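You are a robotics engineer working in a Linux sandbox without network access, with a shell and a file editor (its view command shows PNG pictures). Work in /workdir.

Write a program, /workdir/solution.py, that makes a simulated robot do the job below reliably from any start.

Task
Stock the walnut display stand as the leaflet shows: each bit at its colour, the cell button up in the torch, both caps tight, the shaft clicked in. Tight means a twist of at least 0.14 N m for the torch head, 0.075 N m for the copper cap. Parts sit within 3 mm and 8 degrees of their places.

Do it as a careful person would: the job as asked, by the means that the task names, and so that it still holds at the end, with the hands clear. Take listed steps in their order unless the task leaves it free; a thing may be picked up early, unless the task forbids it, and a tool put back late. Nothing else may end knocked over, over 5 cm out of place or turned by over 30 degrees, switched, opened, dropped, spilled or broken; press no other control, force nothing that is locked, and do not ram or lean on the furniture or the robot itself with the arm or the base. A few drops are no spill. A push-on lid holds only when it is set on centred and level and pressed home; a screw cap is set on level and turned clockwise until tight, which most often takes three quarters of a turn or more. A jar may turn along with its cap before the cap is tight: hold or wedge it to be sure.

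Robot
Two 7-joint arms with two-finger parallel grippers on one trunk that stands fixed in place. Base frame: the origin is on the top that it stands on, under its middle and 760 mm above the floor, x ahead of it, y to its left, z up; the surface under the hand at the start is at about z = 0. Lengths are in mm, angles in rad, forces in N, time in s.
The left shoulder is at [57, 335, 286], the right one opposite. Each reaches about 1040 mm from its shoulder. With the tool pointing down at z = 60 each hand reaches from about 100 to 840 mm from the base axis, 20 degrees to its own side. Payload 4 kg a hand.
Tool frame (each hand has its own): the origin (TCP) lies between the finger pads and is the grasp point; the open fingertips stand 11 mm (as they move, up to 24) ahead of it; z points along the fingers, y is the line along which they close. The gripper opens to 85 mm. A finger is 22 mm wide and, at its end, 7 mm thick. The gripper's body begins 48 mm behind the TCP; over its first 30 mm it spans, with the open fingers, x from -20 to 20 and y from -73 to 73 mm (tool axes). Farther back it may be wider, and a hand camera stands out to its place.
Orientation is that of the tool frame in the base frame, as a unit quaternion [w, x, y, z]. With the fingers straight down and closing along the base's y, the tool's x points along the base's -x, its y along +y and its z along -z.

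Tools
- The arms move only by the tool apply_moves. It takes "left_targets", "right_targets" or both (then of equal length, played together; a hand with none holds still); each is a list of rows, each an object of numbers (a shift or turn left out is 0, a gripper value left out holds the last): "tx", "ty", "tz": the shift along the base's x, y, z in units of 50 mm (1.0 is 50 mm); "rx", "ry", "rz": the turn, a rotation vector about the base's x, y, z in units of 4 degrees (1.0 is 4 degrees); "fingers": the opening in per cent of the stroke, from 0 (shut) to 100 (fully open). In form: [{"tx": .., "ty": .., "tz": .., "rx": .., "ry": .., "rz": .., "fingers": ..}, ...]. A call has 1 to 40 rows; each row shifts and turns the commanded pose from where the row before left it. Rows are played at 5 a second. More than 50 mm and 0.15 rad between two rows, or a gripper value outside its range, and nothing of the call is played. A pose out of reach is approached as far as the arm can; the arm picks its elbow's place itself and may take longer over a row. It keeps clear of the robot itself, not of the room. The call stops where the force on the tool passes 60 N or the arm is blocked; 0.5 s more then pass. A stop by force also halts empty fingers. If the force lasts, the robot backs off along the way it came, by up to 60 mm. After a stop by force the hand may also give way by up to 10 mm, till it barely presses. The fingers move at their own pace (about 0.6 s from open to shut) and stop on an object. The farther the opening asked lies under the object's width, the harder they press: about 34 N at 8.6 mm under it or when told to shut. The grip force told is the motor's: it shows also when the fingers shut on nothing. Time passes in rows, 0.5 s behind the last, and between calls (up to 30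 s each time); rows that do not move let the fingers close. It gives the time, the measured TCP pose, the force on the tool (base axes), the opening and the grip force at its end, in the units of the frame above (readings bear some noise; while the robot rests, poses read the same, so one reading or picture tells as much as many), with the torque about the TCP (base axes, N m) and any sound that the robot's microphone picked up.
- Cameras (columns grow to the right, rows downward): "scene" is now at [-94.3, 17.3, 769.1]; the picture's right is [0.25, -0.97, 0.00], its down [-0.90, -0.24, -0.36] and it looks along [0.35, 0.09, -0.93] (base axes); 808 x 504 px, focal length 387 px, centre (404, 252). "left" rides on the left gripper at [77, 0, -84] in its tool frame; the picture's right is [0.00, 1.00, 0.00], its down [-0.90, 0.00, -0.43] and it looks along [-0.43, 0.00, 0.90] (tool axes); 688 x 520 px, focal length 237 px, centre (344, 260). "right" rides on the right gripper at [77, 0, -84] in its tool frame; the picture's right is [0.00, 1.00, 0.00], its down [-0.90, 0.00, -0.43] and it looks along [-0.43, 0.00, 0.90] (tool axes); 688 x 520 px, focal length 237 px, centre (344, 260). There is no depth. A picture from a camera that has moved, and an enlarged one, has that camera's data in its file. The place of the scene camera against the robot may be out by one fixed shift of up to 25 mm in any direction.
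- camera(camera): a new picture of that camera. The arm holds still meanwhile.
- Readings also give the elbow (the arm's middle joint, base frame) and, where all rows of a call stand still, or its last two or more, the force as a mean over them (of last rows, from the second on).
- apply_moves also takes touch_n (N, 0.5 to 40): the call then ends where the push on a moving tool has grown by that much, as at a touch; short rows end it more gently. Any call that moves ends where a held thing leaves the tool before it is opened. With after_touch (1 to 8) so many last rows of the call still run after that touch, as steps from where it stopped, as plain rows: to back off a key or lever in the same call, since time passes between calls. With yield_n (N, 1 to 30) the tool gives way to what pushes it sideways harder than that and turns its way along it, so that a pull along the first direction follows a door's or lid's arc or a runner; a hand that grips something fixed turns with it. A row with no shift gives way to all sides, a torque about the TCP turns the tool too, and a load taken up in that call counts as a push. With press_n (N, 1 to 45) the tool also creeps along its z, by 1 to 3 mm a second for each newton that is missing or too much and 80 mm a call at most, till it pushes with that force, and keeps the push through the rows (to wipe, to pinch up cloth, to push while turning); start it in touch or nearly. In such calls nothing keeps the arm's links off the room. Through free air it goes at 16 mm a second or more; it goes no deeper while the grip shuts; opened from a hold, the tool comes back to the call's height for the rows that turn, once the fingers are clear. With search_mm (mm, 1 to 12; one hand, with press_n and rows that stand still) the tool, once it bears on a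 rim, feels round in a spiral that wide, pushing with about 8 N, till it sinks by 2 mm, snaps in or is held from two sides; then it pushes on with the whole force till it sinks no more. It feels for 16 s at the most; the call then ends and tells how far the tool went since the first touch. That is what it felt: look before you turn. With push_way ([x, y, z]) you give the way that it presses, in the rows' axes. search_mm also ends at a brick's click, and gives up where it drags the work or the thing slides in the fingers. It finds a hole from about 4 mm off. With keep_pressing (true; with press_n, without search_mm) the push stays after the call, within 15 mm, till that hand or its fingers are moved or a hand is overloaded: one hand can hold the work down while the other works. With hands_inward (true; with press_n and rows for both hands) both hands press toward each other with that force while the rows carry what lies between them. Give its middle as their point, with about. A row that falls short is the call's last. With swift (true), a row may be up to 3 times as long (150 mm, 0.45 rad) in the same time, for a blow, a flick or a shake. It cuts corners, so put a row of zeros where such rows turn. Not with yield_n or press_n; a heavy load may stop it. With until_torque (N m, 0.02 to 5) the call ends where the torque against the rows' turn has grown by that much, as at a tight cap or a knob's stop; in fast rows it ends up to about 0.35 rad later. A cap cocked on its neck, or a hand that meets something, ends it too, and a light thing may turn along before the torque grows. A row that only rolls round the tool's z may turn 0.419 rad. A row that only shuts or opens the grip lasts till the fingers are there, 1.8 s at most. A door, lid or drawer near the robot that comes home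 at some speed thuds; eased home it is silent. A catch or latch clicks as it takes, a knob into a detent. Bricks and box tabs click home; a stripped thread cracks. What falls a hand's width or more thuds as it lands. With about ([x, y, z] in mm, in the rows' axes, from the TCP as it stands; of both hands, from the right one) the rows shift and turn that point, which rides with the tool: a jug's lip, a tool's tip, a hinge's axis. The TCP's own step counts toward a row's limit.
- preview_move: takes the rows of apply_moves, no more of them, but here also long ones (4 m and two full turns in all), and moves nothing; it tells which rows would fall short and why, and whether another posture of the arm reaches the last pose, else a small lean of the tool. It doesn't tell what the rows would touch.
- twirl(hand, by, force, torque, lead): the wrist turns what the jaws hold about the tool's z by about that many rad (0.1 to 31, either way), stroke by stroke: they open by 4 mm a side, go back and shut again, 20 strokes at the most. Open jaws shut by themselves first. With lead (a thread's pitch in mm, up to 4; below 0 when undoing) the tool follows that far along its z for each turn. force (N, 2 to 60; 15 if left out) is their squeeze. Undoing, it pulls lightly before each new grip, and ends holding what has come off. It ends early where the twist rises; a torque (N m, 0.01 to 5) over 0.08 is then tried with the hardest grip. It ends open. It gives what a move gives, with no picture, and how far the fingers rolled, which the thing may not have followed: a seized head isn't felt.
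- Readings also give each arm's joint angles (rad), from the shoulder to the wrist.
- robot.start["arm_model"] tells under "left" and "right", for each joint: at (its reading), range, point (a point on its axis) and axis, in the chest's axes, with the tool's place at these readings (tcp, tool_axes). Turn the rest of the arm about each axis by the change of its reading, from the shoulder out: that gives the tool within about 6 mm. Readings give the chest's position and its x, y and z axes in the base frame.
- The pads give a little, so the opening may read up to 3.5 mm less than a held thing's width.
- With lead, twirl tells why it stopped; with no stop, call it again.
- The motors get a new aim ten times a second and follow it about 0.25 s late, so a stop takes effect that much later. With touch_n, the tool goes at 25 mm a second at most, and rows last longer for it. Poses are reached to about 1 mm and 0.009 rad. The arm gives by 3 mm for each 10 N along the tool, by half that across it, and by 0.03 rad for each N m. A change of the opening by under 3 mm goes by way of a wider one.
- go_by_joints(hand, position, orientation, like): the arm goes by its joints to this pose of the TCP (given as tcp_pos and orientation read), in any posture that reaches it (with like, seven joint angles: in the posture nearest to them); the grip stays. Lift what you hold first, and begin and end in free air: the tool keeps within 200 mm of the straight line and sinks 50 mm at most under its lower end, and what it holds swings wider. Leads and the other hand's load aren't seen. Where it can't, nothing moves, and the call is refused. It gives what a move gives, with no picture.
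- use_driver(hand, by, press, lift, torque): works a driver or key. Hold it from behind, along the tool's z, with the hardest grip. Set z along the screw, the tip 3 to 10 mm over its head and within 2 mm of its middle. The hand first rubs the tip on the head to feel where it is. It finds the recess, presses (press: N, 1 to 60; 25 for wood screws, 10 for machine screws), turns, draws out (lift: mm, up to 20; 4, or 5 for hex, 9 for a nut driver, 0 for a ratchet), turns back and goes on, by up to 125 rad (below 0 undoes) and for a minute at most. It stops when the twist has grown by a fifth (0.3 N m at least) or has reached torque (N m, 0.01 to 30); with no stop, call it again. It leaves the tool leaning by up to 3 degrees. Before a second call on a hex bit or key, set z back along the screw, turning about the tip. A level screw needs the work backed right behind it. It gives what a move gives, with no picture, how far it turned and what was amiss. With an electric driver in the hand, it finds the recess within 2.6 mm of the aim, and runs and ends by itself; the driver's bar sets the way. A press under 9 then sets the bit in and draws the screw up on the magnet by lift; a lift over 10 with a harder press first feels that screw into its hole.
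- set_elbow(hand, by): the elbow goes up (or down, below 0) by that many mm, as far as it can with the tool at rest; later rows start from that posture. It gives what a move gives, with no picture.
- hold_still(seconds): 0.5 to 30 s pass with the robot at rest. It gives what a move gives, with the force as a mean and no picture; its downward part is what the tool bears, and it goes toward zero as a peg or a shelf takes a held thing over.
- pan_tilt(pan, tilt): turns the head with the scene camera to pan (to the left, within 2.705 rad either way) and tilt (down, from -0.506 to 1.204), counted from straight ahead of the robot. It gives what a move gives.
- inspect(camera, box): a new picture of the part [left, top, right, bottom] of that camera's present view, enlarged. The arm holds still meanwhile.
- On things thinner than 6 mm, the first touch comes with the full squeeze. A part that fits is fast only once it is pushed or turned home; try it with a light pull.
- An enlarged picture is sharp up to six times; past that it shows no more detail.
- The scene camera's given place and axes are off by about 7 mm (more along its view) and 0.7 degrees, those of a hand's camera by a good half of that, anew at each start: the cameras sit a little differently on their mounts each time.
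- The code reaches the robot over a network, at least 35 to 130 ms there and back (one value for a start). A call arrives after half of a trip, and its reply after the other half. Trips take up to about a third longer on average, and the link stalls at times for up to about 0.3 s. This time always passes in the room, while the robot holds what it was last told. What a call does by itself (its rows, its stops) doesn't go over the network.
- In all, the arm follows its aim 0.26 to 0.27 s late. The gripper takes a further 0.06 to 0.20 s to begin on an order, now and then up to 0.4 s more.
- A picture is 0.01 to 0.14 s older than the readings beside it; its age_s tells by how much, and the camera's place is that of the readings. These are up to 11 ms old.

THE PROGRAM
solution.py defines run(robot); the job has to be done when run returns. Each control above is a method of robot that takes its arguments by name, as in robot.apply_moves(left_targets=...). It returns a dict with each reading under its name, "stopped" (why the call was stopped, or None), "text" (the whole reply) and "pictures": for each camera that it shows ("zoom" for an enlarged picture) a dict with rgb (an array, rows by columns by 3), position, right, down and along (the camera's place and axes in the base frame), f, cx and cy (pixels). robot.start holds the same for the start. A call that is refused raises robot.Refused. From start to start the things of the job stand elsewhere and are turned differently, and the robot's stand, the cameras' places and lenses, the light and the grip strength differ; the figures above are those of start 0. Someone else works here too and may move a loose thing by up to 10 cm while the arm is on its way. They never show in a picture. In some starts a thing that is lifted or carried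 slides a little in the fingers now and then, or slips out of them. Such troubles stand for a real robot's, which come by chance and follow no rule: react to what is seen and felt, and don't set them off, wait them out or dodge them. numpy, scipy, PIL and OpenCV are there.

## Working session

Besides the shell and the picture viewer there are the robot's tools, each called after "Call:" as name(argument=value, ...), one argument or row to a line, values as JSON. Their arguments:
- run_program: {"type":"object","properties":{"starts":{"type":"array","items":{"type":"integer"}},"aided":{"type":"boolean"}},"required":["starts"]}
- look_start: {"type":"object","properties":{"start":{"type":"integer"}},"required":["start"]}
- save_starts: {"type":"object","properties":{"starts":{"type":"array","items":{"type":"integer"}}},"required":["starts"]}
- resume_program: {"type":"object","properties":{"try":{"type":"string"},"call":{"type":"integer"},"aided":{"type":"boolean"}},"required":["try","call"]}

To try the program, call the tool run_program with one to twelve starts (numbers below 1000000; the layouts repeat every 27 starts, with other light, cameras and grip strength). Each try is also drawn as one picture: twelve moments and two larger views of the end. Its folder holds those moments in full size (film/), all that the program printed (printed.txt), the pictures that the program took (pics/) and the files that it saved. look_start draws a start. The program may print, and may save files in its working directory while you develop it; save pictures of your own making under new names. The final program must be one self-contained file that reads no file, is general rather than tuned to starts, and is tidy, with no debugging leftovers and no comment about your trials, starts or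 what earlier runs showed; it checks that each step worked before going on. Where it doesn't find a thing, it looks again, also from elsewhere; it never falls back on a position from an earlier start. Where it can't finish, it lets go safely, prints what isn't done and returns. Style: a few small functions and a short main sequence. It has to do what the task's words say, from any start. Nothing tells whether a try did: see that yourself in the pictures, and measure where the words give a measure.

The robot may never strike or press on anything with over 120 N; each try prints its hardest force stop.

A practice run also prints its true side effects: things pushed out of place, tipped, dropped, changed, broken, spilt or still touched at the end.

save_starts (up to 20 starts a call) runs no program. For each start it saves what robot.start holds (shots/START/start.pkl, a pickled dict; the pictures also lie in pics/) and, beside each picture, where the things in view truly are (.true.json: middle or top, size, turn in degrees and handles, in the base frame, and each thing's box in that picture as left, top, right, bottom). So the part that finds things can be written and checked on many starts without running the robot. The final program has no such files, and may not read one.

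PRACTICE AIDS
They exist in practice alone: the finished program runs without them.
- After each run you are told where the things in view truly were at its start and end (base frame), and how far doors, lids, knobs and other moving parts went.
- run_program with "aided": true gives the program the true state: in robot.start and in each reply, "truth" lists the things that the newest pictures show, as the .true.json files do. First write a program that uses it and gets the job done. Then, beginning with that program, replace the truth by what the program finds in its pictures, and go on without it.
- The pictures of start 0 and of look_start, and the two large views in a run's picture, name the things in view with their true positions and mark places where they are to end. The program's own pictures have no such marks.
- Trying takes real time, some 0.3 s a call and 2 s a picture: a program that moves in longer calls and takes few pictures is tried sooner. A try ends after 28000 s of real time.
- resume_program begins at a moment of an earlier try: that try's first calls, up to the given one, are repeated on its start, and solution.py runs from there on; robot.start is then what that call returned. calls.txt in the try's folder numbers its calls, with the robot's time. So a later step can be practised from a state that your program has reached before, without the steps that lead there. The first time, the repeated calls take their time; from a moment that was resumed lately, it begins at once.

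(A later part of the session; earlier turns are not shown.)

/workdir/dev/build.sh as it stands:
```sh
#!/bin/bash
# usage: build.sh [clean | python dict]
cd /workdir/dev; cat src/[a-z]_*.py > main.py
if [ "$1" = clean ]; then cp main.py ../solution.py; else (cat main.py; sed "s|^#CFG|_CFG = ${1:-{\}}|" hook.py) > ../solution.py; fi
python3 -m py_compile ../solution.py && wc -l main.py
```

```bash
cd /workdir/dev; cat src/c_motion.py src/d_plan.py
```

```text
# ---------------------------------------------------------------- moving a hand

def path(start, end, step=40, whole_turns=0):
    """Poses from start to end, a row apart: a straight line, a swing of the tool's z and a roll."""
    axis = np.cross(start[:3, 2], end[:3, 2])
    swing = unit(axis) * np.arctan2(norm(axis), start[:3, 2] @ end[:3, 2])
    roll = turn_of(inv(rigid(turn=swing) @ start) @ end)[2] + 2 * np.pi * whole_turns
    shift = (end - start)[:3, 3]
    count = int(np.ceil(max(norm(shift) / step, np.hypot(norm(swing), roll) / 0.145) - 0.01))
    poses = []
    for share in np.arange(1, count + 1) / max(count, 1):
        poses.append(rigid(turn=swing * share) @ start @ rigid(turn=(0, 0, roll * share)))
        poses[-1][:3, 3] = start[:3, 3] + shift * share
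    return poses


def rows_through(poses):
    keys = "tx", "ty", "tz", "rx", "ry", "rz"
    return [dict(zip(keys, map(float, [*(b - a)[:3, 3] / 50, *turn_of(b @ inv(a)) / (4 * DEG)])))
            for a, b in zip(poses, poses[1:])]


class Hand:
    """One arm with its gripper and camera.

    pose is where the tool is. aim is where its rows count from: the robot does not tell it, and
    the tool scatters round it by up to a millimetre, so it is averaged over the moves since a stop.
    """

    def __init__(self, robot, side):
        self.robot, self.side, self.sign = robot, side, 1 if side == "left" else -1
        self.lens = Lens(side + " camera", local=LENS)
        self.reply, self.load, self.span, self.parked = robot.start, None, 0, False
        self.pose, self.aim, self.moves = self.measured, self.measured, 0
        self.lens.compare(reported_pose(robot.start["pictures"][side]), self.measured)

    def reading(self, name):
        return self.reply[f"{self.side}_{name}"]

    @property
    def measured(self):
        w, *xyz = self.reading("orientation")
        return rigid(self.reading("tcp_pos"), Rotation.from_quat([*xyz, w]).as_rotvec())

    @property
    def opening(self):
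        return self.reading("opening")

    def call(self, control, **arguments):
        """Uses a control; tells why it stopped, if it did."""
        self.reply = getattr(self.robot, control)(**arguments)
        before, self.pose = self.pose, self.measured
        if self.reply["stopped"] or not self.is_at(self.aim):
            self.aim, self.moves = self.pose, 1
        elif norm((self.pose - before)[:3, 3]) > 2:
            self.moves = min(self.moves + 1, 8)
            self.aim = blend(self.aim, self.pose, 1 / self.moves)
        self.check_load()
        return self.reply["stopped"]

    def rows(self, rows, **guard):
        return self.call("apply_moves", **{self.side + "_targets": rows}, **guard)

    def play(self, poses, opening=None, **guard):
        """Goes through poses; tells why it stopped, if it did."""
        for first in range(0, len(poses), 40):
            rows = rows_through([self.aim, *poses[first:first + 40]])
            if opening is not None:
                rows[0]["fingers"] = min(opening / 0.85, 100)
            self.aim = poses[first:first + 40][-1]
            if self.rows(rows, **guard):
                return self.reply["stopped"]
        return None

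    def move(self, target, step=40, **guard):
        return self.play(path(self.aim, target, step), **guard)

    def grip(self, opening):
        self.rows([{"fingers": min(opening / 0.85, 100)}])

    def check_load(self):
        """Notes the loss of what the hand should hold."""
        if self.load and self.opening < self.span / 2:
            part, self.load = self.load, None
            part.parent, part.local = None, None
            raise Mishap(f"the {part.name} slipped out of the fingers")

    def is_at(self, target):
        off = inv(target) @ self.measured
        return norm(off[:3, 3]) < 6 and norm(turn_of(off)) < 0.04

    def can_reach(self, target):
        """Whether the robot knows a posture that takes the tool there, clear of its own body."""
        poses = path(self.aim, raised(target, 120), whole_turns=self.way_round(target))[::-4][::-1]
        rows = rows_through([self.aim, *poses, target])
        text = self.robot.preview_move(**{self.side + "_targets": rows})["text"]
        return "fall short" not in text or "another" in text

    def by_joints(self, target):
        """Goes to a pose in free air and takes the usual posture there."""
        *xyz, w = Rotation.from_matrix(target[:3, :3]).as_quat()
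        before, self.aim, self.moves = self.aim, target, 8
        try:
            self.call("go_by_joints", hand=self.side, position=target[:3, 3].tolist(),
                      orientation=[float(value) for value in (w, *xyz)], like=posture(self.sign, target).tolist())
        except self.robot.Refused:
            self.aim, self.moves = before, 0

    def is_contorted(self):
        """Whether the elbow or the wrist has strayed from the usual posture."""
        angles, usual = np.array(self.reading("joint angles")), posture(self.sign, self.measured)
        return (norm(self.reading("elbow") - elbow_for(self.sign, self.measured)) > 110
                or np.abs(angles - usual)[[1, 3, 5]].max() > 0.6 or np.abs(angles - usual)[[0, 2, 4]].max() > 1.5)

    def way_round(self, target):
        """The whole turns to add to the shortest roll so that the wrist stays within its range."""
        wanted = self.sign * (posture(self.sign, target)[6] - self.reading("joint angles")[6])
        return round((wanted - turn_of(inv(self.pose) @ target)[2]) / (2 * np.pi))

    def picture(self, box):
        picture = self.robot.inspect(camera=self.side, box=[int(round(side)) for side in box])["pictures"]["zoom"]
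        self.lens.compare(reported_pose(picture), self.measured)
        view = View(picture, self.lens, self.opening)
        self.pose = view.tool
        return view

    def look(self, point, half_width):
        """An enlarged picture of what lies round a point."""
        camera = self.robot.start["pictures"][self.side]
        x, y, z = apply(inv(self.measured @ self.lens.pose), point)
        size = np.array(camera["rgb"].shape[1::-1])
        half = size / 2 * np.clip(2 * camera["f"] * half_width / z / size[0], 1 / 6, 0.99)
        centre = np.clip([camera["cx"] + camera["f"] * x / z, camera["cy"] + camera["f"] * y / z], half, size - half)
        return self.picture([*centre - half, *centre + half])


def route(hand, target, obstacles):
    """Poses along a low way over to a target that keeps the hand and its load clear of everything."""
    points = hand_points(round(hand.opening))[::3]
    if hand.load:
        points = np.vstack([points, apply(hand.load.local, hand.load.corners)])
    heights = np.array([hand.aim[2, 3], target[2, 3]])
    start, end = raised(hand.aim, heights.min() - heights[0]), raised(target, heights.min() - heights[1])
    straight = [start, *path(start, end, 30 if hand.load else 38, hand.way_round(target))]
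    shares, sideways = np.linspace(0, 1, len(straight)), unit(np.cross((end - start)[:3, 3], [0, 0, 1]))
    ways = []
    for bulge in (0, -40, 40, -80, 80) if hand.load and len(straight) > 4 else (0,):
        poses = [rigid(bulge * np.sin(np.pi * share) * sideways) @ where for share, where in zip(shares, straight)]
        rise = obstacles.headroom(np.vstack([apply(where, points) for where in poses]))
        rises = np.interp(shares, (0, 1), np.maximum(heights - heights.min(), rise))
        poses = [raised(where, by) for where, by in zip(poses, rises)]
        if not bulge or min(slack(hand.sign, where) for where in poses) > 0.15:
            ways.append((max(rise, 0) + abs(bulge) / 3, poses))
    return min(ways, key=lambda way: way[0])[1]


def travel(bench, hand, target, opening=None):
    """Takes a hand up, over and down to a pose in free air."""
    if hand.parked:
        hand.parked, hand.moves = False, 0
    obstacles = bench.obstacles()
    if hand.is_contorted():
        hand.move(raised(route(hand, target, obstacles)[0], 70))
        hand.by_joints(hand.aim)
    corners = [hand.aim, *route(hand, target, obstacles), target]
    hand.play([where for start, end in zip(corners, corners[1:]) for where in path(start, end, 45)], opening)
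    if not hand.is_at(target):
        way = route(hand, target, obstacles)
        up, over = (raised(end, max(way[0][2, 3], way[-1][2, 3]) + 90 - end[2, 3]) for end in (hand.aim, target))
        hand.move(up)
        hand.by_joints(over)
        if hand.is_at(over):
            hand.play(path(hand.aim, target), opening)
    if not hand.is_at(target):
        bench.failures.append((hand, target, 10))
        raise Mishap(f"the {hand.side} hand cannot get there")


# ---------------------------------------------------------------- choosing a grasp

LEANS = 0, 15, -15, 28, -28, 42, -42, 56    # of the tool, for a part that stays the same way up
TIPPING_LEANS = 25, 35, 45, 55, 65          # for one that is turned a quarter over on its way


@dataclass
class Goal:
    """Where a part is to rest: on what (None for the table) and in which pose on it."""
    parent: Thing
    local: np.ndarray
    depth: float = 0    # how far it is put in
    drop: float = 0     # how much farther it slides in when let go
    cost: float = 0

    @property
    def pose(self):
        """The part's pose when it is let go."""
        return raised(self.local if self.parent is None else self.parent.pose @ self.local, self.drop)


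@dataclass
class Grip:
    tool: np.ndarray    # the tool's pose on the part
    span: float         # the part's width between the pads
    up: np.ndarray      # the part's own direction that is up when it is put down
    cost: float


@dataclass
class Plan:
    hand: Hand
    grip: Grip
    goal: Goal
    cost: float


def grip_frames(part):
    """Frames on a part whose z is up as it rests, and along whose y the fingers can close."""
    up = part.pose[2, :3]
    if abs(up[2]) > 0.75:
        return [pose(pitch=0 if up[2] > 0 else 180) @ pose(yaw=360 * k / part.faces) for k in range(part.faces)]
    step = {2: 90, 6: 30, 24: 0.1}[part.faces]
    side = pose(yaw=step * round(np.arctan2(up[1], up[0]) / DEG / step), pitch=90)
    return [side @ pose(yaw=yaw) for yaw in (0, 90, 180, 270)]


def tip_level(corners, reach):
    """Where along an axis the fingertips end: by reach past the part's middle, or just short of its end."""
    low, middle = corners.min(), (corners.min() + corners.max()) / 2
    return max(low + 0.4 + 0.15 * (middle - low), middle - reach)


def keeping_holds(part, frame, corners):
    """Holds that keep a part the same way up: x and z of the fingertips' middle, lean and cost."""
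    holds, offsets = ([tip_level(corners[:, 2], 9)], [0]) if part.upset(frame[:3, 2]) else (part.holds, part.offsets)
    top = corners[corners[:, 1] > corners[:, 1].max() - 0.2, 2].max()
    middle = (corners[:, 0].min() + corners[:, 0].max()) / 2
    for lean, (rank, hold), offset in itertools.product(LEANS, enumerate(holds), offsets):
        sine = np.sin(lean * DEG)
        if hold < top:
            x = middle + offset - sine * min((top - hold) / 3, 10)
            yield x, hold + 11 * abs(sine), lean, 0.7 * rank + abs(offset) / 30


def tipping_holds(part, frame, corners, side):
    """The same for holds that tip a part over till the frame's x, or its opposite, is up."""
    along = side * corners[:, 0]
    touching = along[corners[:, 1] > corners[:, 1].max() - 0.2]
    for lean in TIPPING_LEANS:
        sine, cosine = np.sin(lean * DEG), np.cos(lean * DEG)
        low = tip_level(corners[:, 2], 22 * sine)
        bite = (corners[:, 2].min() + corners[:, 2].max()) / 2 - low
        holds = [*part.holds, part.depth + 1.5] if side * frame[2, 0] > 0.9 else []
        for hold in [*holds, tip_level(along, 22 * cosine)]:
            covered = hold + 22 * cosine + bite * np.array([-cosine / sine, sine / cosine])
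            overlap = min(covered[1], touching.max()) - max(covered[0], touching.min())
            if overlap > -0.5:
                yield side * (hold + 11 * cosine), low + 11 * sine, side * lean, 8 / (overlap + 2)


def grips(part):
    """The ways to hold a part as it rests, the best first."""
    found = []
    for frame in grip_frames(part):
        corners = apply(inv(frame), part.corners)
        span, y = np.ptp(corners[:, 1]), (corners[:, 1].min() + corners[:, 1].max()) / 2
        kinds = [(frame[:3, 2], keeping_holds(part, frame, corners))]
        if part.upset(frame[:3, 2]):
            kinds += [(side * frame[:3, 0], tipping_holds(part, frame, corners, side)) for side in (1, -1)]
        for up, holds in kinds if span < 72 else ():
            for x, z, lean, cost in holds:
                tool = frame @ pose(x, y, z, pitch=lean) @ DOWN @ pose(z=-fingertip(span))
                leans = np.arccos(np.clip(-np.array([part.pose[2, :3], up]) @ tool[:3, 2], -1, 1)) / DEG
                found.append(Grip(tool, span, up, cost + np.mean((leans / 15) ** 1.5) + span / 20))
    return sorted(found, key=lambda grip: grip.cost)


def strain(hand, tool):
    """0 if the arm takes a pose with ease, more as it gets awkward, and infinite if it cannot."""
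    free = min(slack(hand.sign, tool), slack(hand.sign, raised(tool, 90)) + 0.05)
    return np.inf if free < 0.12 else 5 * max(0.45 - free, 0) + max(-hand.sign * tool[1, 3] - 30, 0) / 100


class Planner:
    """Weighs the ways to move one part while all else stays where it is."""

    def __init__(self, bench, part):
        self.bench, self.part, self.obstacles, self.costs = bench, part, bench.obstacles(but=part), {}

    def cost_at(self, hand, tool, span):
        key = hand.side, round(span), np.round(tool * [30, 30, 30, 1.5]).astype(int).tobytes()
        if key not in self.costs:
            cost = strain(hand, tool)
            self.costs[key] = cost if cost == np.inf else cost + self.obstacles.crowding(tool, span + GAP)
        return self.costs[key] + self.bench.bad_luck(hand, tool)

    def best(self, goals):
        """The easiest way to take the part to one of the goals; None if there is none."""
        best, least, goals = None, np.inf, sorted(goals, key=lambda goal: goal.cost)
        ends = np.reshape([goal.pose for goal in goals], (-1, 4, 4))
        for grip, hand in itertools.product(grips(self.part), self.bench.hands):
            pick, cost, fitting = self.part.pose @ grip.tool, grip.cost + hand.parked, ends[:, 2, :3] @ grip.up > 0.99
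            if not fitting.any() or cost + goals[0].cost >= least or self.cost_at(hand, pick, grip.span) == np.inf:
                continue
            wrist = posture(hand.sign, pick)[6]
            cost += self.cost_at(hand, pick, grip.span) + 0.2 * abs(wrist - hand.reading("joint angles")[6])
            for goal, end in zip(itertools.compress(goals, fitting), ends[fitting] @ grip.tool):
                total = cost + goal.cost
                total += self.cost_at(hand, end, grip.span) if total < least else 0
                total += 0.2 * abs(wrist - posture(hand.sign, end)[6]) if total < least else 0
                if total < least:
                    best, least = Plan(hand, grip, goal, total), total
        return best

    def seats(self):
        """The seat in each way round; failing that, the part may be let go once it is a third in."""
        part = self.part
        ways = [(part.depth, part.drop, 0)] + [(part.depth / 3, part.drop + part.depth * 2 / 3, 8)] * (part.depth > 5)
        return [Goal(part.holder, pose(*part.seat) @ pose(yaw=360 * k / part.turns), *way)
                for way in ways for k in range(part.turns)]

    def rests(self):
        """Poses in which the part could be set down on bare table, or back in its nest."""
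        part, room = self.part, self.obstacles.room()
        frames = [frame for frame in grip_frames(part)[:4] if np.ptp(part.corners @ frame[:3, 1]) < 72]
        ups = [frame[:3, axis] * side for frame in frames[:1 if abs(part.pose[2, 2]) > 0.75 else 2]
               for axis, side in ((2, 1), (0, 1), (0, -1))]
        for up, spot in itertools.product(np.unique(np.round(ups, 5) + 0, axis=0), list(free_spots(room, part))):
            turn = rigid(turn=Rotation.align_vectors([[0, 0, 1]], [up])[0].as_rotvec()) @ rigid(-part.centre)
            corners = apply(turn, part.corners)
            lowest, height = corners[:, 2].min(), np.ptp(corners[:, 2])
            slender = height / min(cv2.minAreaRect(corners[corners[:, 2] < lowest + height / 2, :2].astype("f"))[1])
            for yaw in range(0, 360, 30) if slender < 8.3 and part.upset(up) <= part.upset(part.pose[2]) else ():
                where = pose(*spot, yaw) @ raised(turn, -lowest)
                if map_value(room, apply(where, [*part.corners, part.centre])).min() > 9:
                    yield Goal(None, where, cost=slender ** 2 / 8)
        yield Goal(part.tray, pose(*part.nest), 19 - apply(pose(*part.nest), part.corners)[:, 2].min())

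    def detours(self):
        """The rests in each way round, with the cost of going on from them to the seat."""
        part, origin, goals, seats = self.part, (self.part.parent, self.part.local), [], self.seats()
        for rest in list(self.rests()):
            part.parent, part.local = rest.parent, rest.local
            onward = self.best(seats)
            cost = rest.cost + 4 + (onward.cost if onward else 40 + 20 * part.upset(part.pose[2]))
            goals += [Goal(rest.parent, rest.local @ pose(yaw=360 * k / part.faces), rest.depth, cost=cost)
                      for k in range(part.faces)]
        part.parent, part.local = origin
        return goals


def free_spots(room, part, count=6):
    """Bare places on the table, those at a handy distance from the robot first."""
    merit = np.minimum(room, 60) - np.abs(GROUND[..., 0] - 320) / 8 - norm(GROUND - part.middle, axis=2) / 30
    merit[(room < 25) | (np.abs(GROUND[..., 1]) > 480)] = -np.inf
    while count and merit.max() > -np.inf:
        spot, count = GROUND[np.unravel_index(merit.argmax(), merit.shape)], count - 1
        merit[norm(GROUND - spot, axis=2) < 90] = -np.inf
        yield spot


def plan_move(bench, part):
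    """The easiest move toward the seat whose two ends the robot says that it can reach."""
    planner = Planner(bench, part)
    goals, detours = planner.seats(), None
    for _ in range(15):
        plan = planner.best(goals)
        if detours is None and (plan is None or plan.cost > 22):
            detours = planner.detours()
            goals += detours
            plan = planner.best(goals)
        if plan is None:
            break
        make_room(bench, plan.hand)
        ends = (end @ plan.grip.tool for end in (part.pose, plan.goal.pose))
        beyond = next((tool for tool in ends if not plan.hand.can_reach(tool)), None)
        if beyond is None:
            return plan
        bench.failures.append((plan.hand, beyond, np.inf))
    raise Mishap(f"no hand can take the {part.name} to its place")
```

```bash
cd /workdir/dev; cat src/e_job.py
```

```text
# ---------------------------------------------------------------- what is where

TOURS = [[(340, 190), (450, 400), (210, 330)],      # x and sideways distance of the hands for overviews
         [(330, 480), (480, 250), (230, 110)]]
SURE = 0.3                                          # support that counts as seeing a thing


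class Bench:
    """All that is known about the hands and the things on the table."""

    def __init__(self, robot):
        self.hands = [Hand(robot, "right"), Hand(robot, "left")]
        self.stand, *self.trays = make_boards()
        self.leaflet = make_leaflet()
        self.parts = make_parts(self.stand, *self.trays)
        self.clutter = np.full(GROUND.shape[:2], 110)
        self.first_views, self.first_solids = [], []
        self.failures, self.done = [], []
        for part in self.parts[4:]:
            part.parent, part.local = part.tray, pose(*part.nest)

    def things(self):
        """The things whose place is known."""
        def is_known(thing):
            return not isinstance(thing, Thing) or thing.local is not None and is_known(thing.parent)

        return [thing for thing in [self.stand, *self.trays, self.leaflet, *self.parts] if is_known(thing)]

    def riders(self, board):
        return [part for part in self.parts if part.parent is board and part.local is not None]

    def obstacles(self, but=None):
        resting = [thing for thing in self.things() if thing is not but and not isinstance(thing.parent, Hand)]
        return Obstacles(solids_of(resting), self.clutter)

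    def screen(self):
        """The leaflet's solids, which hide what is behind them."""
        return [] if self.leaflet.local is None else solids_of([self.leaflet])

    def bad_luck(self, hand, tool):
        """The cost of poses like those in or over which the hand has failed before."""
        return sum(cost for other, failed, cost in self.failures if other is hand
                   and norm((tool - failed)[:2, 3]) < 25 and norm((tool - failed)[:3, :3]) < 0.55)


def park(bench, hand):
    if not hand.parked:
        travel(bench, hand, pose(290, 520 * hand.sign, 330, 150 * hand.sign) @ DOWN)
        hand.parked = True


def make_room(bench, hand):
    """Parks the other hand."""
    park(bench, next(other for other in bench.hands if other is not hand))


def tour(bench, stations):
    """Takes both hands from station to station high over the table; gives each hand as it arrives."""
    for x, y in stations:
        for hand in sorted(bench.hands, key=lambda hand: hand.sign * hand.measured[1, 3]):
            target = pose(x, y * hand.sign, 390) @ DOWN
            if hand.is_contorted():
                hand.move(raised(hand.aim, max(390 - hand.aim[2, 3], 0)))
                hand.by_joints(target)
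            travel(bench, hand, target, 85)
        yield from bench.hands


def overviews(bench, stations):
    return [hand.picture((145, 0, 543, 301)) for hand in tour(bench, stations)]


def enlargements(bench, stations, points):
    """For each point, enlarged pictures of it from the stations."""
    views = [[] for _ in points]
    for hand in tour(bench, stations) if points else ():
        taken = []
        for point, own in zip(points, views):
            x, y, z = apply(inv(hand.pose @ hand.lens.pose), point)
            if abs(x) < 1.1 * z and -z < y < 0.25 * z:
                if not any(np.all(np.abs(view.project(point) - view.centre) < view.size / 5) for view in taken):
                    taken.append(hand.look(point, 100))
                own.append(min(taken, key=lambda view: norm(view.project(point) - view.centre)))
    return views


def close_views(bench, hand):
    """Pictures of the stand from three places, with the wrist turned three ways."""
    x, y = bench.stand.pose[:2, 3]
    make_room(bench, hand)
    views = []
    for wrist, aside in ((2.1, -40), (0, 0), (-2.1, 40), (-1, 0), (1, 40)):
        tools = [pose(max(x, 215), y + aside * hand.sign, 175, yaw) @ pose(30) @ DOWN for yaw in range(0, 360, 10)]
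        tool = min(tools, key=lambda tool: abs(posture(hand.sign, tool)[6] - wrist))
        if len(views) < 3 and hand.can_reach(tool):
            travel(bench, hand, tool)
            views.append(hand.picture((165, 40, 523, 311)))
    return views


def calibrate(bench, views):
    """Learns how each camera sits on its hand from pictures of the stand; tells whether that worked."""
    stand = bench.stand
    if not any(find_board([view], stand) > 1.2 * SURE for view in views):
        return False
    rough, matches = stand.pose, []
    yaws = np.arctan2(rough[1, 0], rough[0, 0]) / DEG + np.arange(-6, 7, 3)
    for view in views + [view for hand in bench.hands for view in close_views(bench, hand)]:
        if find_board([view], stand, yaws=yaws) > SURE and norm((stand.pose - rough)[:3, 3]) < 25:
            matches.append(Match(view, stand, [], 3))
    stand.local = rough
    views = [match.view for match in matches]
    if len(views) < 6:
        return False
    unknowns = [(stand, rigid(rough[:3, 3]), (20, 20, 0, 0, 0, 5))]
    unknowns += [(hand.lens, LENS, (3, 3, 3, 0.5, 0.5, 0.5)) for hand in bench.hands]
    adjust([(view, stand) for view in views], unknowns, [], (15, 3, 2, 1.5, 1), matches)
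    if min(support([view], [stand], []) for view in views) > 0.8 * SURE:
        return True
    for hand in bench.hands:
        hand.lens.local = LENS
    return False


def find_boards(bench, views):
    """Confirms or finds the stand, the trays and the leaflet; those not seen become unknown."""
    taken = []
    for board in [bench.stand, *bench.trays, bench.leaflet]:
        riders = bench.riders(board)
        yaws = range(-110, -69, 2) if board is bench.leaflet else range(0, 360, 3)
        if board.local is None or slide(views, board, riders, (4, 2), 5, riders) < SURE:
            if find_board(views, board, riders, taken, yaws) < SURE:
                board.local = None
                continue
        taken.append(board)
    for hand in bench.hands if bench.leaflet in taken else ():
        sheet = [apply(bench.leaflet.pose, bench.leaflet.holes[0])]
        paper = np.vstack([view.rgb[view.mask(sheet, -5)] for view in views if view.lens is hand.lens])
        if len(paper) > 2000:
            white = np.percentile(paper, 60, axis=0)
            hand.lens.gains = white.mean() / white


def cues_for(bench, part, views, by_change):
    """Marks in the overviews what has changed, or else what has the part's colour or stands out."""
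    parts = [thing for thing in bench.things() if isinstance(thing, Part)]
    ignored = solids_of(parts) + bench.screen()
    holes = [apply(board.pose, hole) for board in bench.things() if board not in parts for hole in board.holes]
    if by_change:
        small = [hole for hole in holes if np.ptp(hole, axis=0).max() < 36]
        return [cue(view, novelty(view, earlier, bench.first_solids), ignored + small)
                for view, earlier in zip(views, bench.first_views)]
    if part.colour:
        return [cue(view, likeness(view, part.colour), ignored) for view in views]
    return [cue(view, novelty(view), ignored + holes) for view in views]


def settle(bench, part):
    """Notes what a part that was found stands on or in, and that it lies flat if it all but does."""
    for parent, place in ((part.holder, part.seat), (part.tray, part.nest)):
        if parent in bench.things():
            off = inv(parent.pose @ pose(*place)) @ part.pose
            if norm((apply(off, part.centre) - part.centre) / [2.5, 2.5, 5]) < 1 and off[2, 2] > 0.98:
                yaw = np.arctan2(off[1, 0], off[0, 0]) / DEG if part.turns == 1 else 0
                if abs(yaw) < 8 or part.faces == 24:
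                    part.parent, part.local = parent, pose(*place)
                    return
    up = grip_frames(part)[0][:3, 2]
    if up @ part.pose[2, :3] > np.cos(4 * DEG):
        middle = rigid(part.middle)
        flat = middle @ rigid(turn=np.cross(part.pose[:3, :3] @ up, [0, 0, 1])) @ inv(middle) @ part.pose
        lowest = apply(flat, part.corners)[:, 2].min()
        floor = min((0, 19, 32), key=lambda z: abs(z - lowest))
        if abs(floor - lowest) < 2.5:
            part.local = raised(flat, floor - lowest)


def search(bench, parts, views, stations, by_change):
    """Looks closely at the places where the overviews suggest each part; the clearest finds come first."""
    leads = []
    for part in parts:
        cues = cues_for(bench, part, views, by_change)
        nest = part.tray.pose @ pose(*part.nest) if part.tray in bench.things() else None
        if not by_change and nest is not None and contrast(cues, part, nest[None, :3, :3], apply(nest, [part.centre])) > 0.2:
            part.parent, part.local = part.tray, pose(*part.nest)
        else:
            leads += [(part, guesses) for guesses in sightings(cues, part)]
    finds, others = [], bench.things()
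    points = [apply(guesses[0], part.centre) for part, guesses in leads]
    for (part, guesses), close in zip(leads, enlargements(bench, stations, points)):
        if len(close) > 1:
            finds.append((fit_freely(close, part, others, guesses), part, part.pose))
            part.local = None
    for score, part, where in sorted(finds, key=lambda find: -find[0]):
        gaps = [norm(other.middle - apply(where, part.centre)) for other in parts if other.local is not None]
        if score > SURE and part.local is None and min(gaps, default=99) > 18:
            part.put(None, where)
            settle(bench, part)


def survey(bench, wanted, views=None):
    """Looks over the table, from further stations too, till the boards and the parts wanted are found."""
    views, stations = views or overviews(bench, TOURS[0]), TOURS[0]
    for attempt in range(0 if bench.first_views else 1, 3):
        if attempt == 2:
            views, stations = views + overviews(bench, TOURS[1]), TOURS[0] + TOURS[1]
        find_boards(bench, views)
        search(bench, [part for part in wanted if part.local is None], views, stations[::-1], attempt == 0)
        missing = [thing.name for thing in [bench.stand, *bench.trays, bench.leaflet, *wanted] if thing.local is None]
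        if not missing:
            break
        print("Not seen so far:", ", ".join(missing))
    bench.clutter = map_clutter(views, bench.things(), bench.screen())


def get_bearings(bench):
    """Calibrates the cameras and finds everything, keeping the first pictures to compare later ones with."""
    for _ in range(3):
        views = overviews(bench, TOURS[0])
        if calibrate(bench, views):
            survey(bench, bench.parts[:4], views)
            bench.first_views = views
            bench.first_solids = solids_of(thing for thing in bench.things() if isinstance(thing, Part))
            return
    raise Mishap("the stand cannot be made out")


def sight(bench, view, thing):
    """Refines the place of a thing from a close picture; tells whether it is there."""
    before, others = thing.local, bench.things()
    if isinstance(thing, Part):
        score = refit([view], thing, others, 2 if thing.parent else 7)
    else:
        score = slide([view], thing, others, (4, 2, 1), 4, bench.riders(thing) if thing in bench.trays else ())
    if score < SURE:
        thing.local = before
    return score >= SURE


def lose(thing):
    thing.parent, thing.local = None, None
    raise Mishap(f"the {thing.name} is not where it was")


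def look_down(bench, thing, point):
    """A close picture of a point on a tray or on the rail, which also refines the place of what carries it."""
    point = apply(thing.pose, point)
    hand, board = bench.hands[int(point[1] > 0)], thing.parent or thing
    tools = [pose(*point[:2], 170, yaw) @ DOWN for yaw in range(0, 360, 30)]
    obstacles = bench.obstacles()
    make_room(bench, hand)
    travel(bench, hand, min(tools, key=lambda tool: strain(hand, tool) + obstacles.crowding(tool, 85)
                            + abs(posture(hand.sign, tool)[6] - hand.reading("joint angles")[6])), 85)
    view = hand.look(point, 100)
    if not sight(bench, view, board):
        lose(board)
    return view


def match_bits(bench, rail):
    """Gives each bit the hole in the rail whose dot has its colour."""
    view = look_down(bench, rail, (0, 0, 16))
    dots = np.array([spot_colour(view, apply(rail.pose, level(ring(1.2), 16, x, -6))) for x, _ in RAIL_HOLES])
    bits = [part for part in bench.parts if part.holder is rail]
    view = look_down(bench, rail.tray, (0, -3, 30))
    bands = [side_colour(view, bit) for bit in bits]
    seen = [support([view], [bit], bench.things()) for bit in bits]
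    misfit = np.abs(np.subtract.outer(dots, bands)) - np.outer(1 - np.abs(dots), seen)
    places = [(bit.nest, bit.parent, bit.local) for bit in bits]
    for bit, dot, k in zip(bits, dots, linear_sum_assignment(misfit)[1]):
        bit.nest, bit.parent, bit.local = places[k]
        bit.colour = (np.angle(dot) / DEG, 20, 0.2) if abs(dot) > 0.5 else None


# ---------------------------------------------------------------- the steps

def hover_over(tool, opening):
    """A pose above a grasp from which the camera sees the part and the fingers are clear of it."""
    lowest = apply(tool, hand_points(round(opening)))[:, 2].min()
    return raised(tool, max(70, 100 - lowest))


def approach(bench, part):
    """Plans, hovers over the part and looks, till the picture bears out the plan."""
    for _ in range(4):
        plan = plan_move(bench, part)
        hand, assumed, span = plan.hand, part.pose, plan.grip.span
        travel(bench, hand, hover_over(assumed @ plan.grip.tool, span), span + GAP + 20)
        view = hand.look(part.middle, 110 if part.parent else 25 + part.size.max() / 2)
        if not sight(bench, view, part.parent or part):
            lose(part.parent or part)
        if support([view], [part], bench.things()) < 0.9 * SURE:
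            lose(part)
        moved = inv(assumed) @ part.pose
        if norm(moved[:3, 3]) < 5 and (part.faces == 24 and moved[2, 2] > 0.99 or norm(turn_of(moved)) < 10 * DEG):
            return plan
    raise Mishap(f"the {part.name} cannot be made out")


def pick(bench, part, plan):
    """Lowers the fingers round the part, feeling for anything in the way, shuts them and lifts."""
    hand, above, tool, span = plan.hand, plan.hand.aim, part.pose @ plan.grip.tool, plan.grip.span
    heights, tips = apply(part.pose, part.corners)[:, 2], apply(tool, hand_points(round(span)))[:, 2].min()
    thin = tips < heights.min() + 1.3
    hand.play(path(hand.aim, raised(tool, heights.max() + 8 - tips), 15), span + GAP)
    hand.move(raised(tool, -1.5 * thin), 2.5 if thin else 5, touch_n=2.5 if thin else 4)
    blocked = hand.pose[2, 3] > tool[2, 3] + 1.8 or not hand.is_at(tool)
    off = (inv(tool) @ hand.pose)[:3, 3] * [0.7, 0, 0.7]
    if not blocked:
        hand.grip(0)
    if blocked or not -4.5 < hand.opening - span < 3.5:
        hand.grip(span + GAP + 4)
        hand.move(raised(hand.aim, above[2, 3] - hand.aim[2, 3]), 15)
        bench.failures.append((hand, tool, 4))
        part.parent, part.local = None, None
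        raise Mishap(f"the fingers missed the {part.name}")
    part.parent, part.local = hand, inv(plan.grip.tool @ rigid(off))
    hand.load, hand.span = part, hand.opening
    hand.move(raised(hand.aim, 20), 7)


def take_aim(bench, hand, goal, half_width, slip):
    """Looks at the load and the goal together; gives the tool's pose that puts the one in the other."""
    mouth = apply(goal.pose, hand.load.centre)
    mouth[2] = apply(goal.pose, hand.load.corners)[:, 2].min() + goal.depth
    view = hand.look(mouth + [0, 0, half_width / 10], half_width)
    if goal.parent and unit(view.eye[:3, 3] - mouth)[2] > 0.5:
        board = goal.parent.parent or goal.parent
        if half_width > 60 and not sight(bench, view, board):
            lose(board)
        if goal.parent is not board:
            sight(bench, view, goal.parent)
    fit_load(view, hand.load, bench.things(), slip)
    return goal.pose @ inv(hand.load.local)


def insert(bench, hand, goal, tool):
    """Lowers the load into its goal. Where it lands on the rim, looks, lifts a little and aims again."""
    part = hand.load
    for aside in [(0, 0)] * 4 + [*ring(1.6, 6), *ring(3, 8)]:
        aimed = pose(*aside) @ tool
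        if goal.depth:
            hand.move(raised(aimed, goal.depth + 3), 6)
        hand.move(raised(aimed, -2.5), 2.5 if goal.depth < 30 else 4, touch_n=5)
        if hand.pose[2, 3] - tool[2, 3] < max(goal.depth - 1.4, 0) or not goal.depth:
            break
        if not any(aside):
            tool = take_aim(bench, hand, goal, 45, 0)
    if goal.depth and (hand.pose[2, 3] - tool[2, 3] > 1.2 or part.force > 15):
        hand.move(raised(aimed, -part.force / 3), 2.5, touch_n=part.force)
    return hand.pose[2, 3] - tool[2, 3] < (max(goal.depth / 3, 1.4) if goal.depth else 5)


def put(bench, part, plan, goal):
    """Carries the part to a goal, puts it in, lets go and draws back."""
    hand = plan.hand
    for _ in range(2):
        travel(bench, hand, raised(goal.pose @ inv(part.local), goal.depth + 20))
        if insert(bench, hand, goal, take_aim(bench, hand, goal, 100, 10)):
            part.parent, part.local, hand.load = goal.parent, goal.local, None
            hand.grip(plan.grip.span + GAP)
            hand.move(hover_over(hand.aim, plan.grip.span), 15)
            return
        hand.move(raised(hand.aim, 10), 10)
    bench.failures.append((hand, hand.aim, 4))
    raise Mishap(f"the {part.name} does not go in")


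def carry(bench, part):
    """Takes a part one move nearer to its seat; if that fails, back to where it was."""
    plan = approach(bench, part)
    sunk = solids_of([part.parent])[0][:, 2].max() - apply(part.pose, part.corners)[:, 2].min() if part.parent else 0
    origin = Goal(part.parent, part.local, sunk * (sunk > 1))
    pick(bench, part, plan)
    try:
        put(bench, part, plan, plan.goal)
    except Mishap:
        if plan.hand.load:
            put(bench, part, plan, origin)
        raise
    support([plan.hand.look(part.middle, 70)], [part], bench.things())


def screw(bench, part):
    """Turns a cap that sits on its neck clockwise till it is tight."""
    obstacles, (span, _, length) = bench.obstacles(but=part), part.size
    grip = pose(z=part.holds[0] + 1) @ DOWN @ pose(z=-fingertip(span))

    def cost(hand, yaw):
        sweep = [part.pose @ pose(yaw=yaw - back) @ grip for back in range(0, 136, 45)]
        wrist = hand.sign * posture(hand.sign, sweep[0])[6]
        return (4 * hand.parked + abs(wrist + 1) + bench.bad_luck(hand, sweep[0])
                + sum(strain(hand, tool) + obstacles.crowding(tool, span + GAP) for tool in sweep))

    hand, yaw = min(itertools.product(bench.hands, range(0, 360, 20)), key=lambda way: cost(*way))
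    tool = part.pose @ pose(yaw=yaw) @ grip
    make_room(bench, hand)
    travel(bench, hand, hover_over(tool, span), span + GAP + 4)
    hand.move(raised(tool, length), 20)
    reason = hand.move(tool, 5, touch_n=4)
    for _ in range(2):
        reason = reason or hand.call("twirl", hand=hand.side, by=24, force=15, torque=part.torque, lead=1.5)
    sunk = tool[2, 3] - hand.measured[2, 3]
    hand.grip(span + GAP + 4)
    hand.move(hover_over(hand.aim, span), 15)
    part.local = raised(part.local, -min(sunk, 4))
    support([hand.look(part.middle, 70)], [part], bench.things())
    if "torque asked for" not in (reason or ""):
        bench.failures.append((hand, tool, 4))
        raise Mishap(f"the {part.name} is not tight")


def stock(bench, part):
    """Gets one part into its place, looking afresh after each mishap."""
    for _ in range(9):
        try:
            if not {part, bench.stand} <= set(bench.things()):
                survey(bench, [part])
            if not {part, bench.stand} <= set(bench.things()):
                return
            if part.parent is not part.holder:
                carry(bench, part)
            if part.parent is part.holder:
                if part.torque:
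                    screw(bench, part)
                if part.name == "bit rail":
                    match_bits(bench, part)
                bench.done.append(part)
                return
        except Mishap as mishap:
            print(f"{part.name}: {mishap}")


def run(robot):
    bench = Bench(robot)
    try:
        get_bearings(bench)
        for part in bench.parts:
            if part.holder is bench.stand or part.holder in bench.done:
                stock(bench, part)
    except Mishap as mishap:
        print(mishap)
    for hand in bench.hands:
        park(bench, hand)
    undone = [part.name for part in bench.parts if part not in bench.done]
    print("Not done: " + ", ".join(undone) if undone else "The stand is stocked.")
```

```bash
cd /workdir/dev; cat hook.py rec.py t4.py t9.py; cat lg; cat mont.py
```

```text
# ================================================================ development hook
import pickle as _pk, json as _json, os as _os, time as _time, traceback as _tb, io as _io
np.set_printoptions(suppress=True, linewidth=250, precision=2)
_CFG = {}
#CFG
_S = dict(n=0, clock=0, log=None, rec=[], bench=None, depth=0, truth={}, armed=None, dropped=set(), imgs={})
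def _log(*a):
    if _S['log']: _print(f"[{_S['n']:3d} {_S['clock']:6.1f}]", *a, file=_S['log'], flush=True)
def _p(T):
    if T is None: return 'None'
    tilt = np.arccos(np.clip(T[2, 2], -1, 1)) / DEG
    if 10 < tilt < 170: return f"({T[0,3]:.1f},{T[1,3]:.1f},{T[2,3]:.1f} z>{np.arctan2(T[1,2],T[0,2])/DEG:.0f} t{tilt:.1f} r{np.arctan2(T[2,1],-T[2,0])/DEG:.0f})"
    return f"({T[0,3]:.1f},{T[1,3]:.1f},{T[2,3]:.1f} y{np.arctan2(-T[0,1],T[1,1])/DEG:.1f} t{tilt:.1f})"
def _tr(part):
    key = {'cell': 'purple cell', 'pen': 'pocket pen', 'pry bar': 'mini pry bar'}.get(part.name, part.name)
    t = next((v for k, v in _S['truth'].items() if k.endswith(key)), None)
    if not t or part.local is None: return ''
    return f" TRUE off {part.middle - t['centre']} tilt {t['tilt']} yaw {t['yaw']}"
class _Rec:
    def __init__(s, robot): s._r = robot; s.start = robot.start; s.Refused = robot.Refused
    def __getattr__(s, name):
        def f(**kw):
            side = kw.get('hand') or kw.get('camera') or ('left' if 'left_targets' in kw else 'right')
            rows = kw.get(side + '_targets', [])
            if name == 'apply_moves' and _S['armed'] and len(rows) >= 4 and 'touch_n' not in kw:
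                span, _S['armed'] = _S['armed'], None; k = int(_S['rng'].integers(1, len(rows) - 1))
                rows = [dict(r) for r in rows[:k + 2]]; rows[k]['fingers'] = min((span + 12) / .85, 100)
                _log('FORCED DROP'); f(**{side + '_targets': rows}); r = f(**{side + '_targets': [{'fingers': 0}]}); r['stopped'] = 'drop'; return r
            try: r = getattr(s._r, name)(**kw)
            except s.Refused as e:
                _log('REFUSED', name, str(e)[:300]); raise
            _S['n'] += 1; _S['clock'] = r.get('clock', _S['clock'])
            tr = r.get('truth')
            for t in (tr.get('things', []) if isinstance(tr, dict) else tr or []): _S['truth'][t['name']] = t
            q = dict(r); q['pictures'] = {k: {**v, 'rgb': cv2.imencode('.png', np.asarray(v['rgb']))[1]} for k, v in r.get('pictures', {}).items()}
            if _S.get('recf'): _pk.dump((name, kw, q), _S['recf']); _S['recf'].flush()
            if name == 'preview_move':
                if 'short' in r['text']: _log('preview', r['text'][:420])
            elif name != 'inspect':
                extra = [l for l in r['text'].split('\n') if not l.startswith(('left_', 'right_', 'chest', 'head', 'clock', 'left j', 'right j', 'truth'))]
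                _log('  ', side[0], name[:5], len(rows), {k: v for k, v in kw.items() if k in ('touch_n', 'press_n', 'search_mm', 'by', 'torque')} or '', r[side + '_tcp_pos'], 'F', r[side + '_ft_force'], 'o', r[side + '_opening'], 'j7', round(r[side + '_joint angles'][6], 1), ' | '.join(extra).split('; the commanded pose')[0].replace('the force on the tool changed by as much as was asked', 'TOUCH')[:330])
            return r
        return f
_QUIET = ('find_board', 'fit_freely', 'slide', 'refit', 'fit_load')
def _wrap(name, show, before=None):
    f = globals()[name]
    def g(*a, **k):
        if before: before(*a, **k)
        t = _time.process_time(); _S['depth'] += name in _QUIET
        try: r = f(*a, **k)
        finally: _S['depth'] -= name in _QUIET
        if _S['depth'] == 0 and show: _log(name, show(r, *a, **k), f'{_time.process_time()-t:.1f}s')
        return r
    globals()[name] = g
_wrap('find_board', lambda r, v, t, *a, **k: f'{t.name} {r:.2f} {_p(t.local)}')
_wrap('slide', lambda r, v, t, *a, **k: f'{t.name} {r:.2f} {_p(t.pose)}')
_wrap('refit', lambda r, v, t, *a, **k: f'{t.name} {r:.2f} {_p(t.pose)}{_tr(t)}')
_wrap('support', lambda r, v, t, *a, **k: f'{[x.name for x in t][:2]} {r:.2f}')
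_wrap('fit_freely', lambda r, v, t, *a, **k: f'{t.name} {r:.2f} views {len(v)} guesses {len(a[1])} {_p(t.pose)}{_tr(t)}')
_wrap('settle', lambda r, b, t: f'{t.name} {t.parent and t.parent.name} {_p(t.pose)}{_tr(t)}')
_wrap('sightings', lambda r, c, t: f'{t.name} {[apply(g[0],t.centre).round().tolist() for g in r]}')
_wrap('plan_move', lambda r, b, t: f'{t.name} {r.hand.side} cost {r.cost:.1f} pick{_p(t.pose@r.grip.tool)} put{_p(r.goal.pose@r.grip.tool)} span {r.grip.span:.1f} to {r.goal.parent and r.goal.parent.name} drop {r.goal.drop:.0f}')
_wrap('insert', lambda r, b, h, g, tool: f'{h.load.name} {r} off {(h.measured-tool)[:3,3]} depth {g.depth}')
def _b4(v, p, *a): _S['was'] = p.pose
_wrap('fit_load', lambda r, v, p, *a: f"{p.name} {r:.2f} moved {v.tool[:3,:3].T@(p.pose-_S['was'])[:3,3]} {v.tool[:3,:3].T@turn_of(p.pose@inv(_S['was']))/DEG}", _b4)
_wrap('take_aim', lambda r, *a: _p(r))
_wrap('match_bits', lambda r, b, _: [(p.name, p.nest[:2], p.colour and round(p.colour[0])) for p in b.parts[10:16]])
_wrap('calibrate', lambda r, b, v: f'{r} {_p(b.stand.local)} ' + ' '.join(f'{(inv(LENS)@h.lens.local)[:3,3]}{turn_of(inv(LENS)@h.lens.local)/DEG}' for h in b.hands))
def _arm(bench, part, plan, goal):
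    k = bench.parts.index(part)
    if k in _CFG.get('drop', ()) and k not in _S['dropped']: _S['dropped'].add(k); _S['armed'] = plan.grip.span
_wrap('put', None, _arm)
def _snap(bench, part, title='====='):
    _log(title, part.name)
    if not _S.get('recf'): return
    class P(_pk.Pickler):
        def persistent_id(s, o):
            if isinstance(o, np.ndarray) and o.shape == (520, 688, 3):
                if id(o) not in _S['imgs']:
                    _S['imgs'][id(o)] = (o, f"img{len(_S['imgs'])}.npy"); np.save('snap/' + _S['imgs'][id(o)][1], o.astype(np.float16))
                return _S['imgs'][id(o)][1]
            return 'robot' if isinstance(o, _Rec) else o.__name__ if isinstance(o, type) and o.__name__ in _CLS else None
    _os.makedirs('snap', exist_ok=True)
    with open(f"snap/{_S['n']}.pkl", 'wb') as f: P(f).dump((bench, bench.parts.index(part)))
_CLS = ('Bench', 'Hand', 'Thing', 'Part', 'Lens', 'View')
_wrap('stock', None, _snap)
_wrap('survey', None, lambda b, w, *a: _snap(b, w[0], '--- survey'))
def _load(path, robot):
    class U(_pk.Unpickler):
        def persistent_load(s, i): return robot if i == 'robot' else np.load(_os.path.dirname(path) + '/' + i).astype(np.float32) if i.endswith('.npy') else globals()[i]
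    bench, k = U(open(path, 'rb')).load()
    for part, new in zip(bench.parts, make_parts(bench.stand, *bench.trays)):
        for key, value in vars(new).items():
            if key not in ('parent', 'local', 'tray', 'holder', 'nest', 'colour'): setattr(part, key, value)
    return bench, k
_run, _print = run, print
def print(*a, **k):
    if 'file' in k: return _print(*a, **k)
    _log('PRINT', *a)
    if 'drop' in _CFG and 'slipped' in a[0]: return
    _print(f"{_S['clock']:.0f}s", *a); _S['bad'] = _S.get('bad', 0) + 1
    if _S['bad'] >= _CFG.get('maxbad', 99): raise RuntimeError('too many mishaps')
def run(robot):
    _S['log'] = open('log.txt', 'w'); _S['recf'] = open('rec.pkl', 'wb'); rr = _Rec(robot); t0 = _time.time()
    _pk.dump(('start', {}, dict(robot.start)), _S['recf'])
    _S['rng'] = np.random.default_rng(int(np.asarray(robot.start['pictures'].get('left', {'rgb': 0})['rgb']).sum()) + _CFG.get('seed', 0))
    if isinstance(_CFG.get('drop'), int): _CFG['drop'] = list(_S['rng'].choice(18, _CFG['drop'], replace=False))
    try:
        if robot.start['clock'] > 0:
            bench, k = _load(_CFG['snap'], rr); _S['n'] = int(_CFG['snap'].split('/')[-1][:-4])
            rr.start = dict(robot.start); rr.start['pictures'] = _pk.load(open('/workdir/shots/0/start.pkl', 'rb'))['pictures']
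            todo = _CFG.get('only', range(k, 18))
        elif 'only' in _CFG:
            bench = Bench(rr); get_bearings(bench); todo = _CFG['only']
        else: _run(rr); todo = None
        if todo is not None:
            if 'exp' in _CFG: exec(open('/workdir/dev/' + _CFG['exp']).read(), globals()); experiment(bench)
            for k in todo: stock(bench, bench.parts[k])
            _snap(bench, bench.parts[-1])
    except Exception as e:
        _log(_tb.format_exc()); _print(repr(e)[:150])
    _log('real', round(_time.time() - t0), 'cpu', round(_time.process_time()))
# offline access to a run's record
import pickle,sys,time
exec(open('/workdir/solution.py').read())
from mont import mont
print=_print
class R: pass
def load(run):
    out=[]; f=open(f'/workdir/runs/{run}/rec.pkl','rb')
    while True:
        try: out.append(pickle.load(f))
        except EOFError: break
    return [o for o in out if not isinstance(o[2],str)]
def bench_of(rec):
    r=R(); r.start=rec[0][2]; return Bench(r)
def view_of(rec,n,b):
    name,kw,rep=rec[n]; side=kw['camera']; hand=next(h for h in b.hands if h.side==side)
    k=n-1
    while k>0 and not (rec[k][0] not in('inspect','preview_move') and (rec[k][1].get('hand')==side or side+'_targets' in rec[k][1])): k-=1
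    hand.reply=rec[k][2]; pic=dict(rep['pictures']['zoom']); pic['rgb']=cv2.imdecode(pic['rgb'],1)
    hand.lens.compare(reported_pose(pic),hand.measured); v=View(pic,hand.lens,hand.opening); hand.pose=v.tool; v.raw=pic['rgb']; return v
def pics(rec): return [n for n,r in enumerate(rec) if r[0]=='inspect']
def snap(run,n):
    r=R(); return _load(f'/workdir/runs/{run}/snap/{n}.pkl',r)[0]
def draw(v,things,others=(),k=1):
    im=cv2.resize(v.raw,None,fx=k,fy=k,interpolation=cv2.INTER_CUBIC)
    for t in things:
        p,_,h=visible_edges(v,t,list(others))
        for (x,y),hh in zip(v.project(apply(t.pose,p)),h): cv2.circle(im,(int(((x+.5)*k-.5)*16),int(((y+.5)*k-.5)*16)),10,(0,255,255) if hh else (255,0,255),-1,cv2.LINE_AA,4)
    return im
def crop(v,p,o=(),S=400,span=None,also=()):
    x,y=v.project(p.middle); s=v.focal/norm(v.eye[:3,3]-p.middle); k=S/(s*(span or max(p.length*.9,50)))
    return cv2.warpAffine(draw(v,[p,*also],o,k=k),np.float32([[1,0,S/2-x*k],[0,1,S/2-y*k]]),(S,S))
def held(run):
    """(part name, view, nominal part) for the first put-hover picture of every part in a run"""
    import re
    rec=load(run); log=open(f'/workdir/runs/{run}/log.txt').read().split('\n'); sn=sorted(int(f[:-4]) for f in _os.listdir(f'/workdir/runs/{run}/snap')); out=[]; seen=set()
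    for l in log:
        m=re.match(r'\[ *(\d+) .*fit_load ([a-z ]+) \d',l)
        if m and m[2] not in seen:
            seen.add(m[2]); n=int(m[1]); b=snap(run,max(s for s in sn if s<n)); p=next(q for q in b.parts if q.name==m[2])
            new=next(q for q in make_parts(b.stand,*b.trays) if q.name==p.name); p.solids,p.lines,p.holes=new.solids,new.lines,new.holes
            v=view_of(rec,n,b); h=next(h for h in b.hands if h.side==rec[n][1]['camera'])
            g=max(k for k in range(n) if rec[k][0]=='apply_moves' and [r.get('fingers') for r in rec[k][1].get(h.side+'_targets',[])]==[0])
            i=max(k for k in range(g) if rec[k][0]=='inspect'); vi=view_of(rec,i,b); car=p.parent or p; sight(b,vi,car)
            h.reply=rec[g][2]; loc=inv(h.measured)@p.pose; loc[1,3]=0; h.pose=v.tool; p.parent,p.local=h,loc
            out.append((p,v,b))
    return out
# offline planning check on all true layouts
import sys,pickle,time
exec(open('/workdir/solution.py').read())
TR=pickle.load(open('truth.pkl','rb'))
NM={'torch barrel':'torch barrel','driver handle':'driver handle','copper capsule':'copper capsule','cell':'purple cell'}
class R: pass
def setup(n):
    r=R(); r.start=pickle.load(open(f'/workdir/shots/{n}/start.pkl','rb')); b=Bench(r); T=TR[n]; b.clutter=b.clutter*0
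    f=lambda k: pose(*T[k]['centre'][:2],yaw=T[k]['yaw'])
    b.stand.local=f('walnut display stand'); b.trays[0].local=f('brass compass')@pose(34,56); b.trays[1].local=f('bit rail')@pose(0,63)
    b.leaflet.local=pose(*(np.round((b.trays[0].local[:2,3]+[107,255]-[30,0])/50)*50+[30,0]),yaw=-90)
    for p in b.parts[:4]:
        t=T[NM[p.name]]
        if t['tilt']>30: p.put(None,pose(*t['centre'][:2],p.size[1]/2,t['yaw']+90,90)@pose(yaw=90,z=-p.size[2]/2))
        elif t['foot_top_z'][0]==5: p.parent,p.local=p.tray,pose(*p.nest)
        else: p.put(None,f(NM[p.name]))
    return b
make_room=lambda b,h: None
Hand.can_reach=lambda s,t: True
def chain(b,p):
    o=''
    for k in range(5):
        try: pl=plan_move(b,p)
        except Mishap: o+='NONE'; break
        L=[np.arccos(-(e@pl.grip.tool)[2,2])/DEG for e in (p.pose,pl.goal.pose)]
        o+=f"{pl.hand.side[0]}{L[0]:.0f}"+(f"/{L[1]:.0f}" if abs(L[0]-L[1])>1 else '')+(f'[{pl.cost:.0f}]' if pl.cost>12 else '')+('d' if pl.goal.cost==8 else '')
        for h in b.hands: h.parked=h is not pl.hand
        pl.hand.reply={**pl.hand.reply,pl.hand.side+'_joint angles':posture(pl.hand.sign,pl.goal.pose@pl.grip.tool)}
        p.parent,p.local=pl.goal.parent,pl.goal.local
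        if p.parent is p.holder: return o
        o+='>'+('nest' if p.parent else f'{p.middle[:2].round().astype(int)}u{p.upset(p.pose[2])}')+'>'
    p.parent,p.local=p.holder,pose(*p.seat); return o
if __name__=='__main__':
  for n in map(int,sys.argv[1:]):
    b=setup(n); t=time.time()
    _print(n,' '.join(chain(b,p) for p in b.parts),round(time.time()-t))
exec(open('t4.py').read().split("if __name__")[0])
def why(n,k):
    b=setup(n); p=b.parts[k]
    for q in b.parts[:k]: q.parent,q.local=q.holder,pose(*q.seat)
    _print(n,p.name,_p(p.pose),'stand',_p(b.stand.pose),'beige',_p(b.trays[0].pose),'leaf',_p(b.leaflet.pose),'seat',_p(p.holder.pose@pose(*p.seat)))
    P=Planner(b,p); seats=P.seats()
    for h in b.hands:
        out=[]
        for g in grips(p):
            pick=p.pose@g.tool; a=strain(h,pick),P.obstacles.crowding(pick,g.span+GAP)
            e=min(((strain(h,s.pose@g.tool),P.obstacles.crowding(s.pose@g.tool,g.span+GAP)) for s in seats[:1 if k==3 else 9]),key=lambda x:min(x[0],50)+min(x[1],50))
            out.append((*a,*e))
        out=np.isfinite(out); _print(h.side,len(out),'finite',out.sum(0),'pick ok',out[:,:2].all(1).sum(),'put ok',out[:,2:].all(1).sum())
why(6,3); why(20,9); why(21,9)
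for n in range(27): b=setup(n); _print(n,_p(b.stand.pose),end='; ')
#!/bin/bash
# lg run from to
awk -v a=${2:-0} -v b=${3:-9999} '{n=substr($0,2,4)+0} substr($0,1,1)!="[" || (n>=a && n<=b)' /workdir/runs/$1/log.txt | grep -v '^ \|^Traceback\|^$' | sed -E 's/ [0-9.]+s$//; s/stopped in row/@/; s/ \((left|right) hand\)//; s/ apply / /; s/ +/ /g; s/, /,/g' | cut -c1-${W:-250}
import numpy as np, cv2
def mont(ims,cols=2,path='/tmp/m.png',scale=1.0):
    h=max(i.shape[0] for i in ims); w=max(i.shape[1] for i in ims); rows=-(-len(ims)//cols)
    W=np.zeros((h*rows,w*cols,3),np.uint8)
    for k,i in enumerate(ims):
        if i.ndim==2: i=np.dstack([i]*3)
        W[k//cols*h:k//cols*h+i.shape[0],k%cols*w:k%cols*w+i.shape[1]]=i
    if scale!=1: W=cv2.resize(W,None,fx=scale,fy=scale,interpolation=cv2.INTER_AREA)
    cv2.imwrite(path,W[...,::-1])
```

```bash
cd /workdir/dev; ./build.sh "{'maxbad':12,'only':[]}"
```

```text
1695 main.py
```

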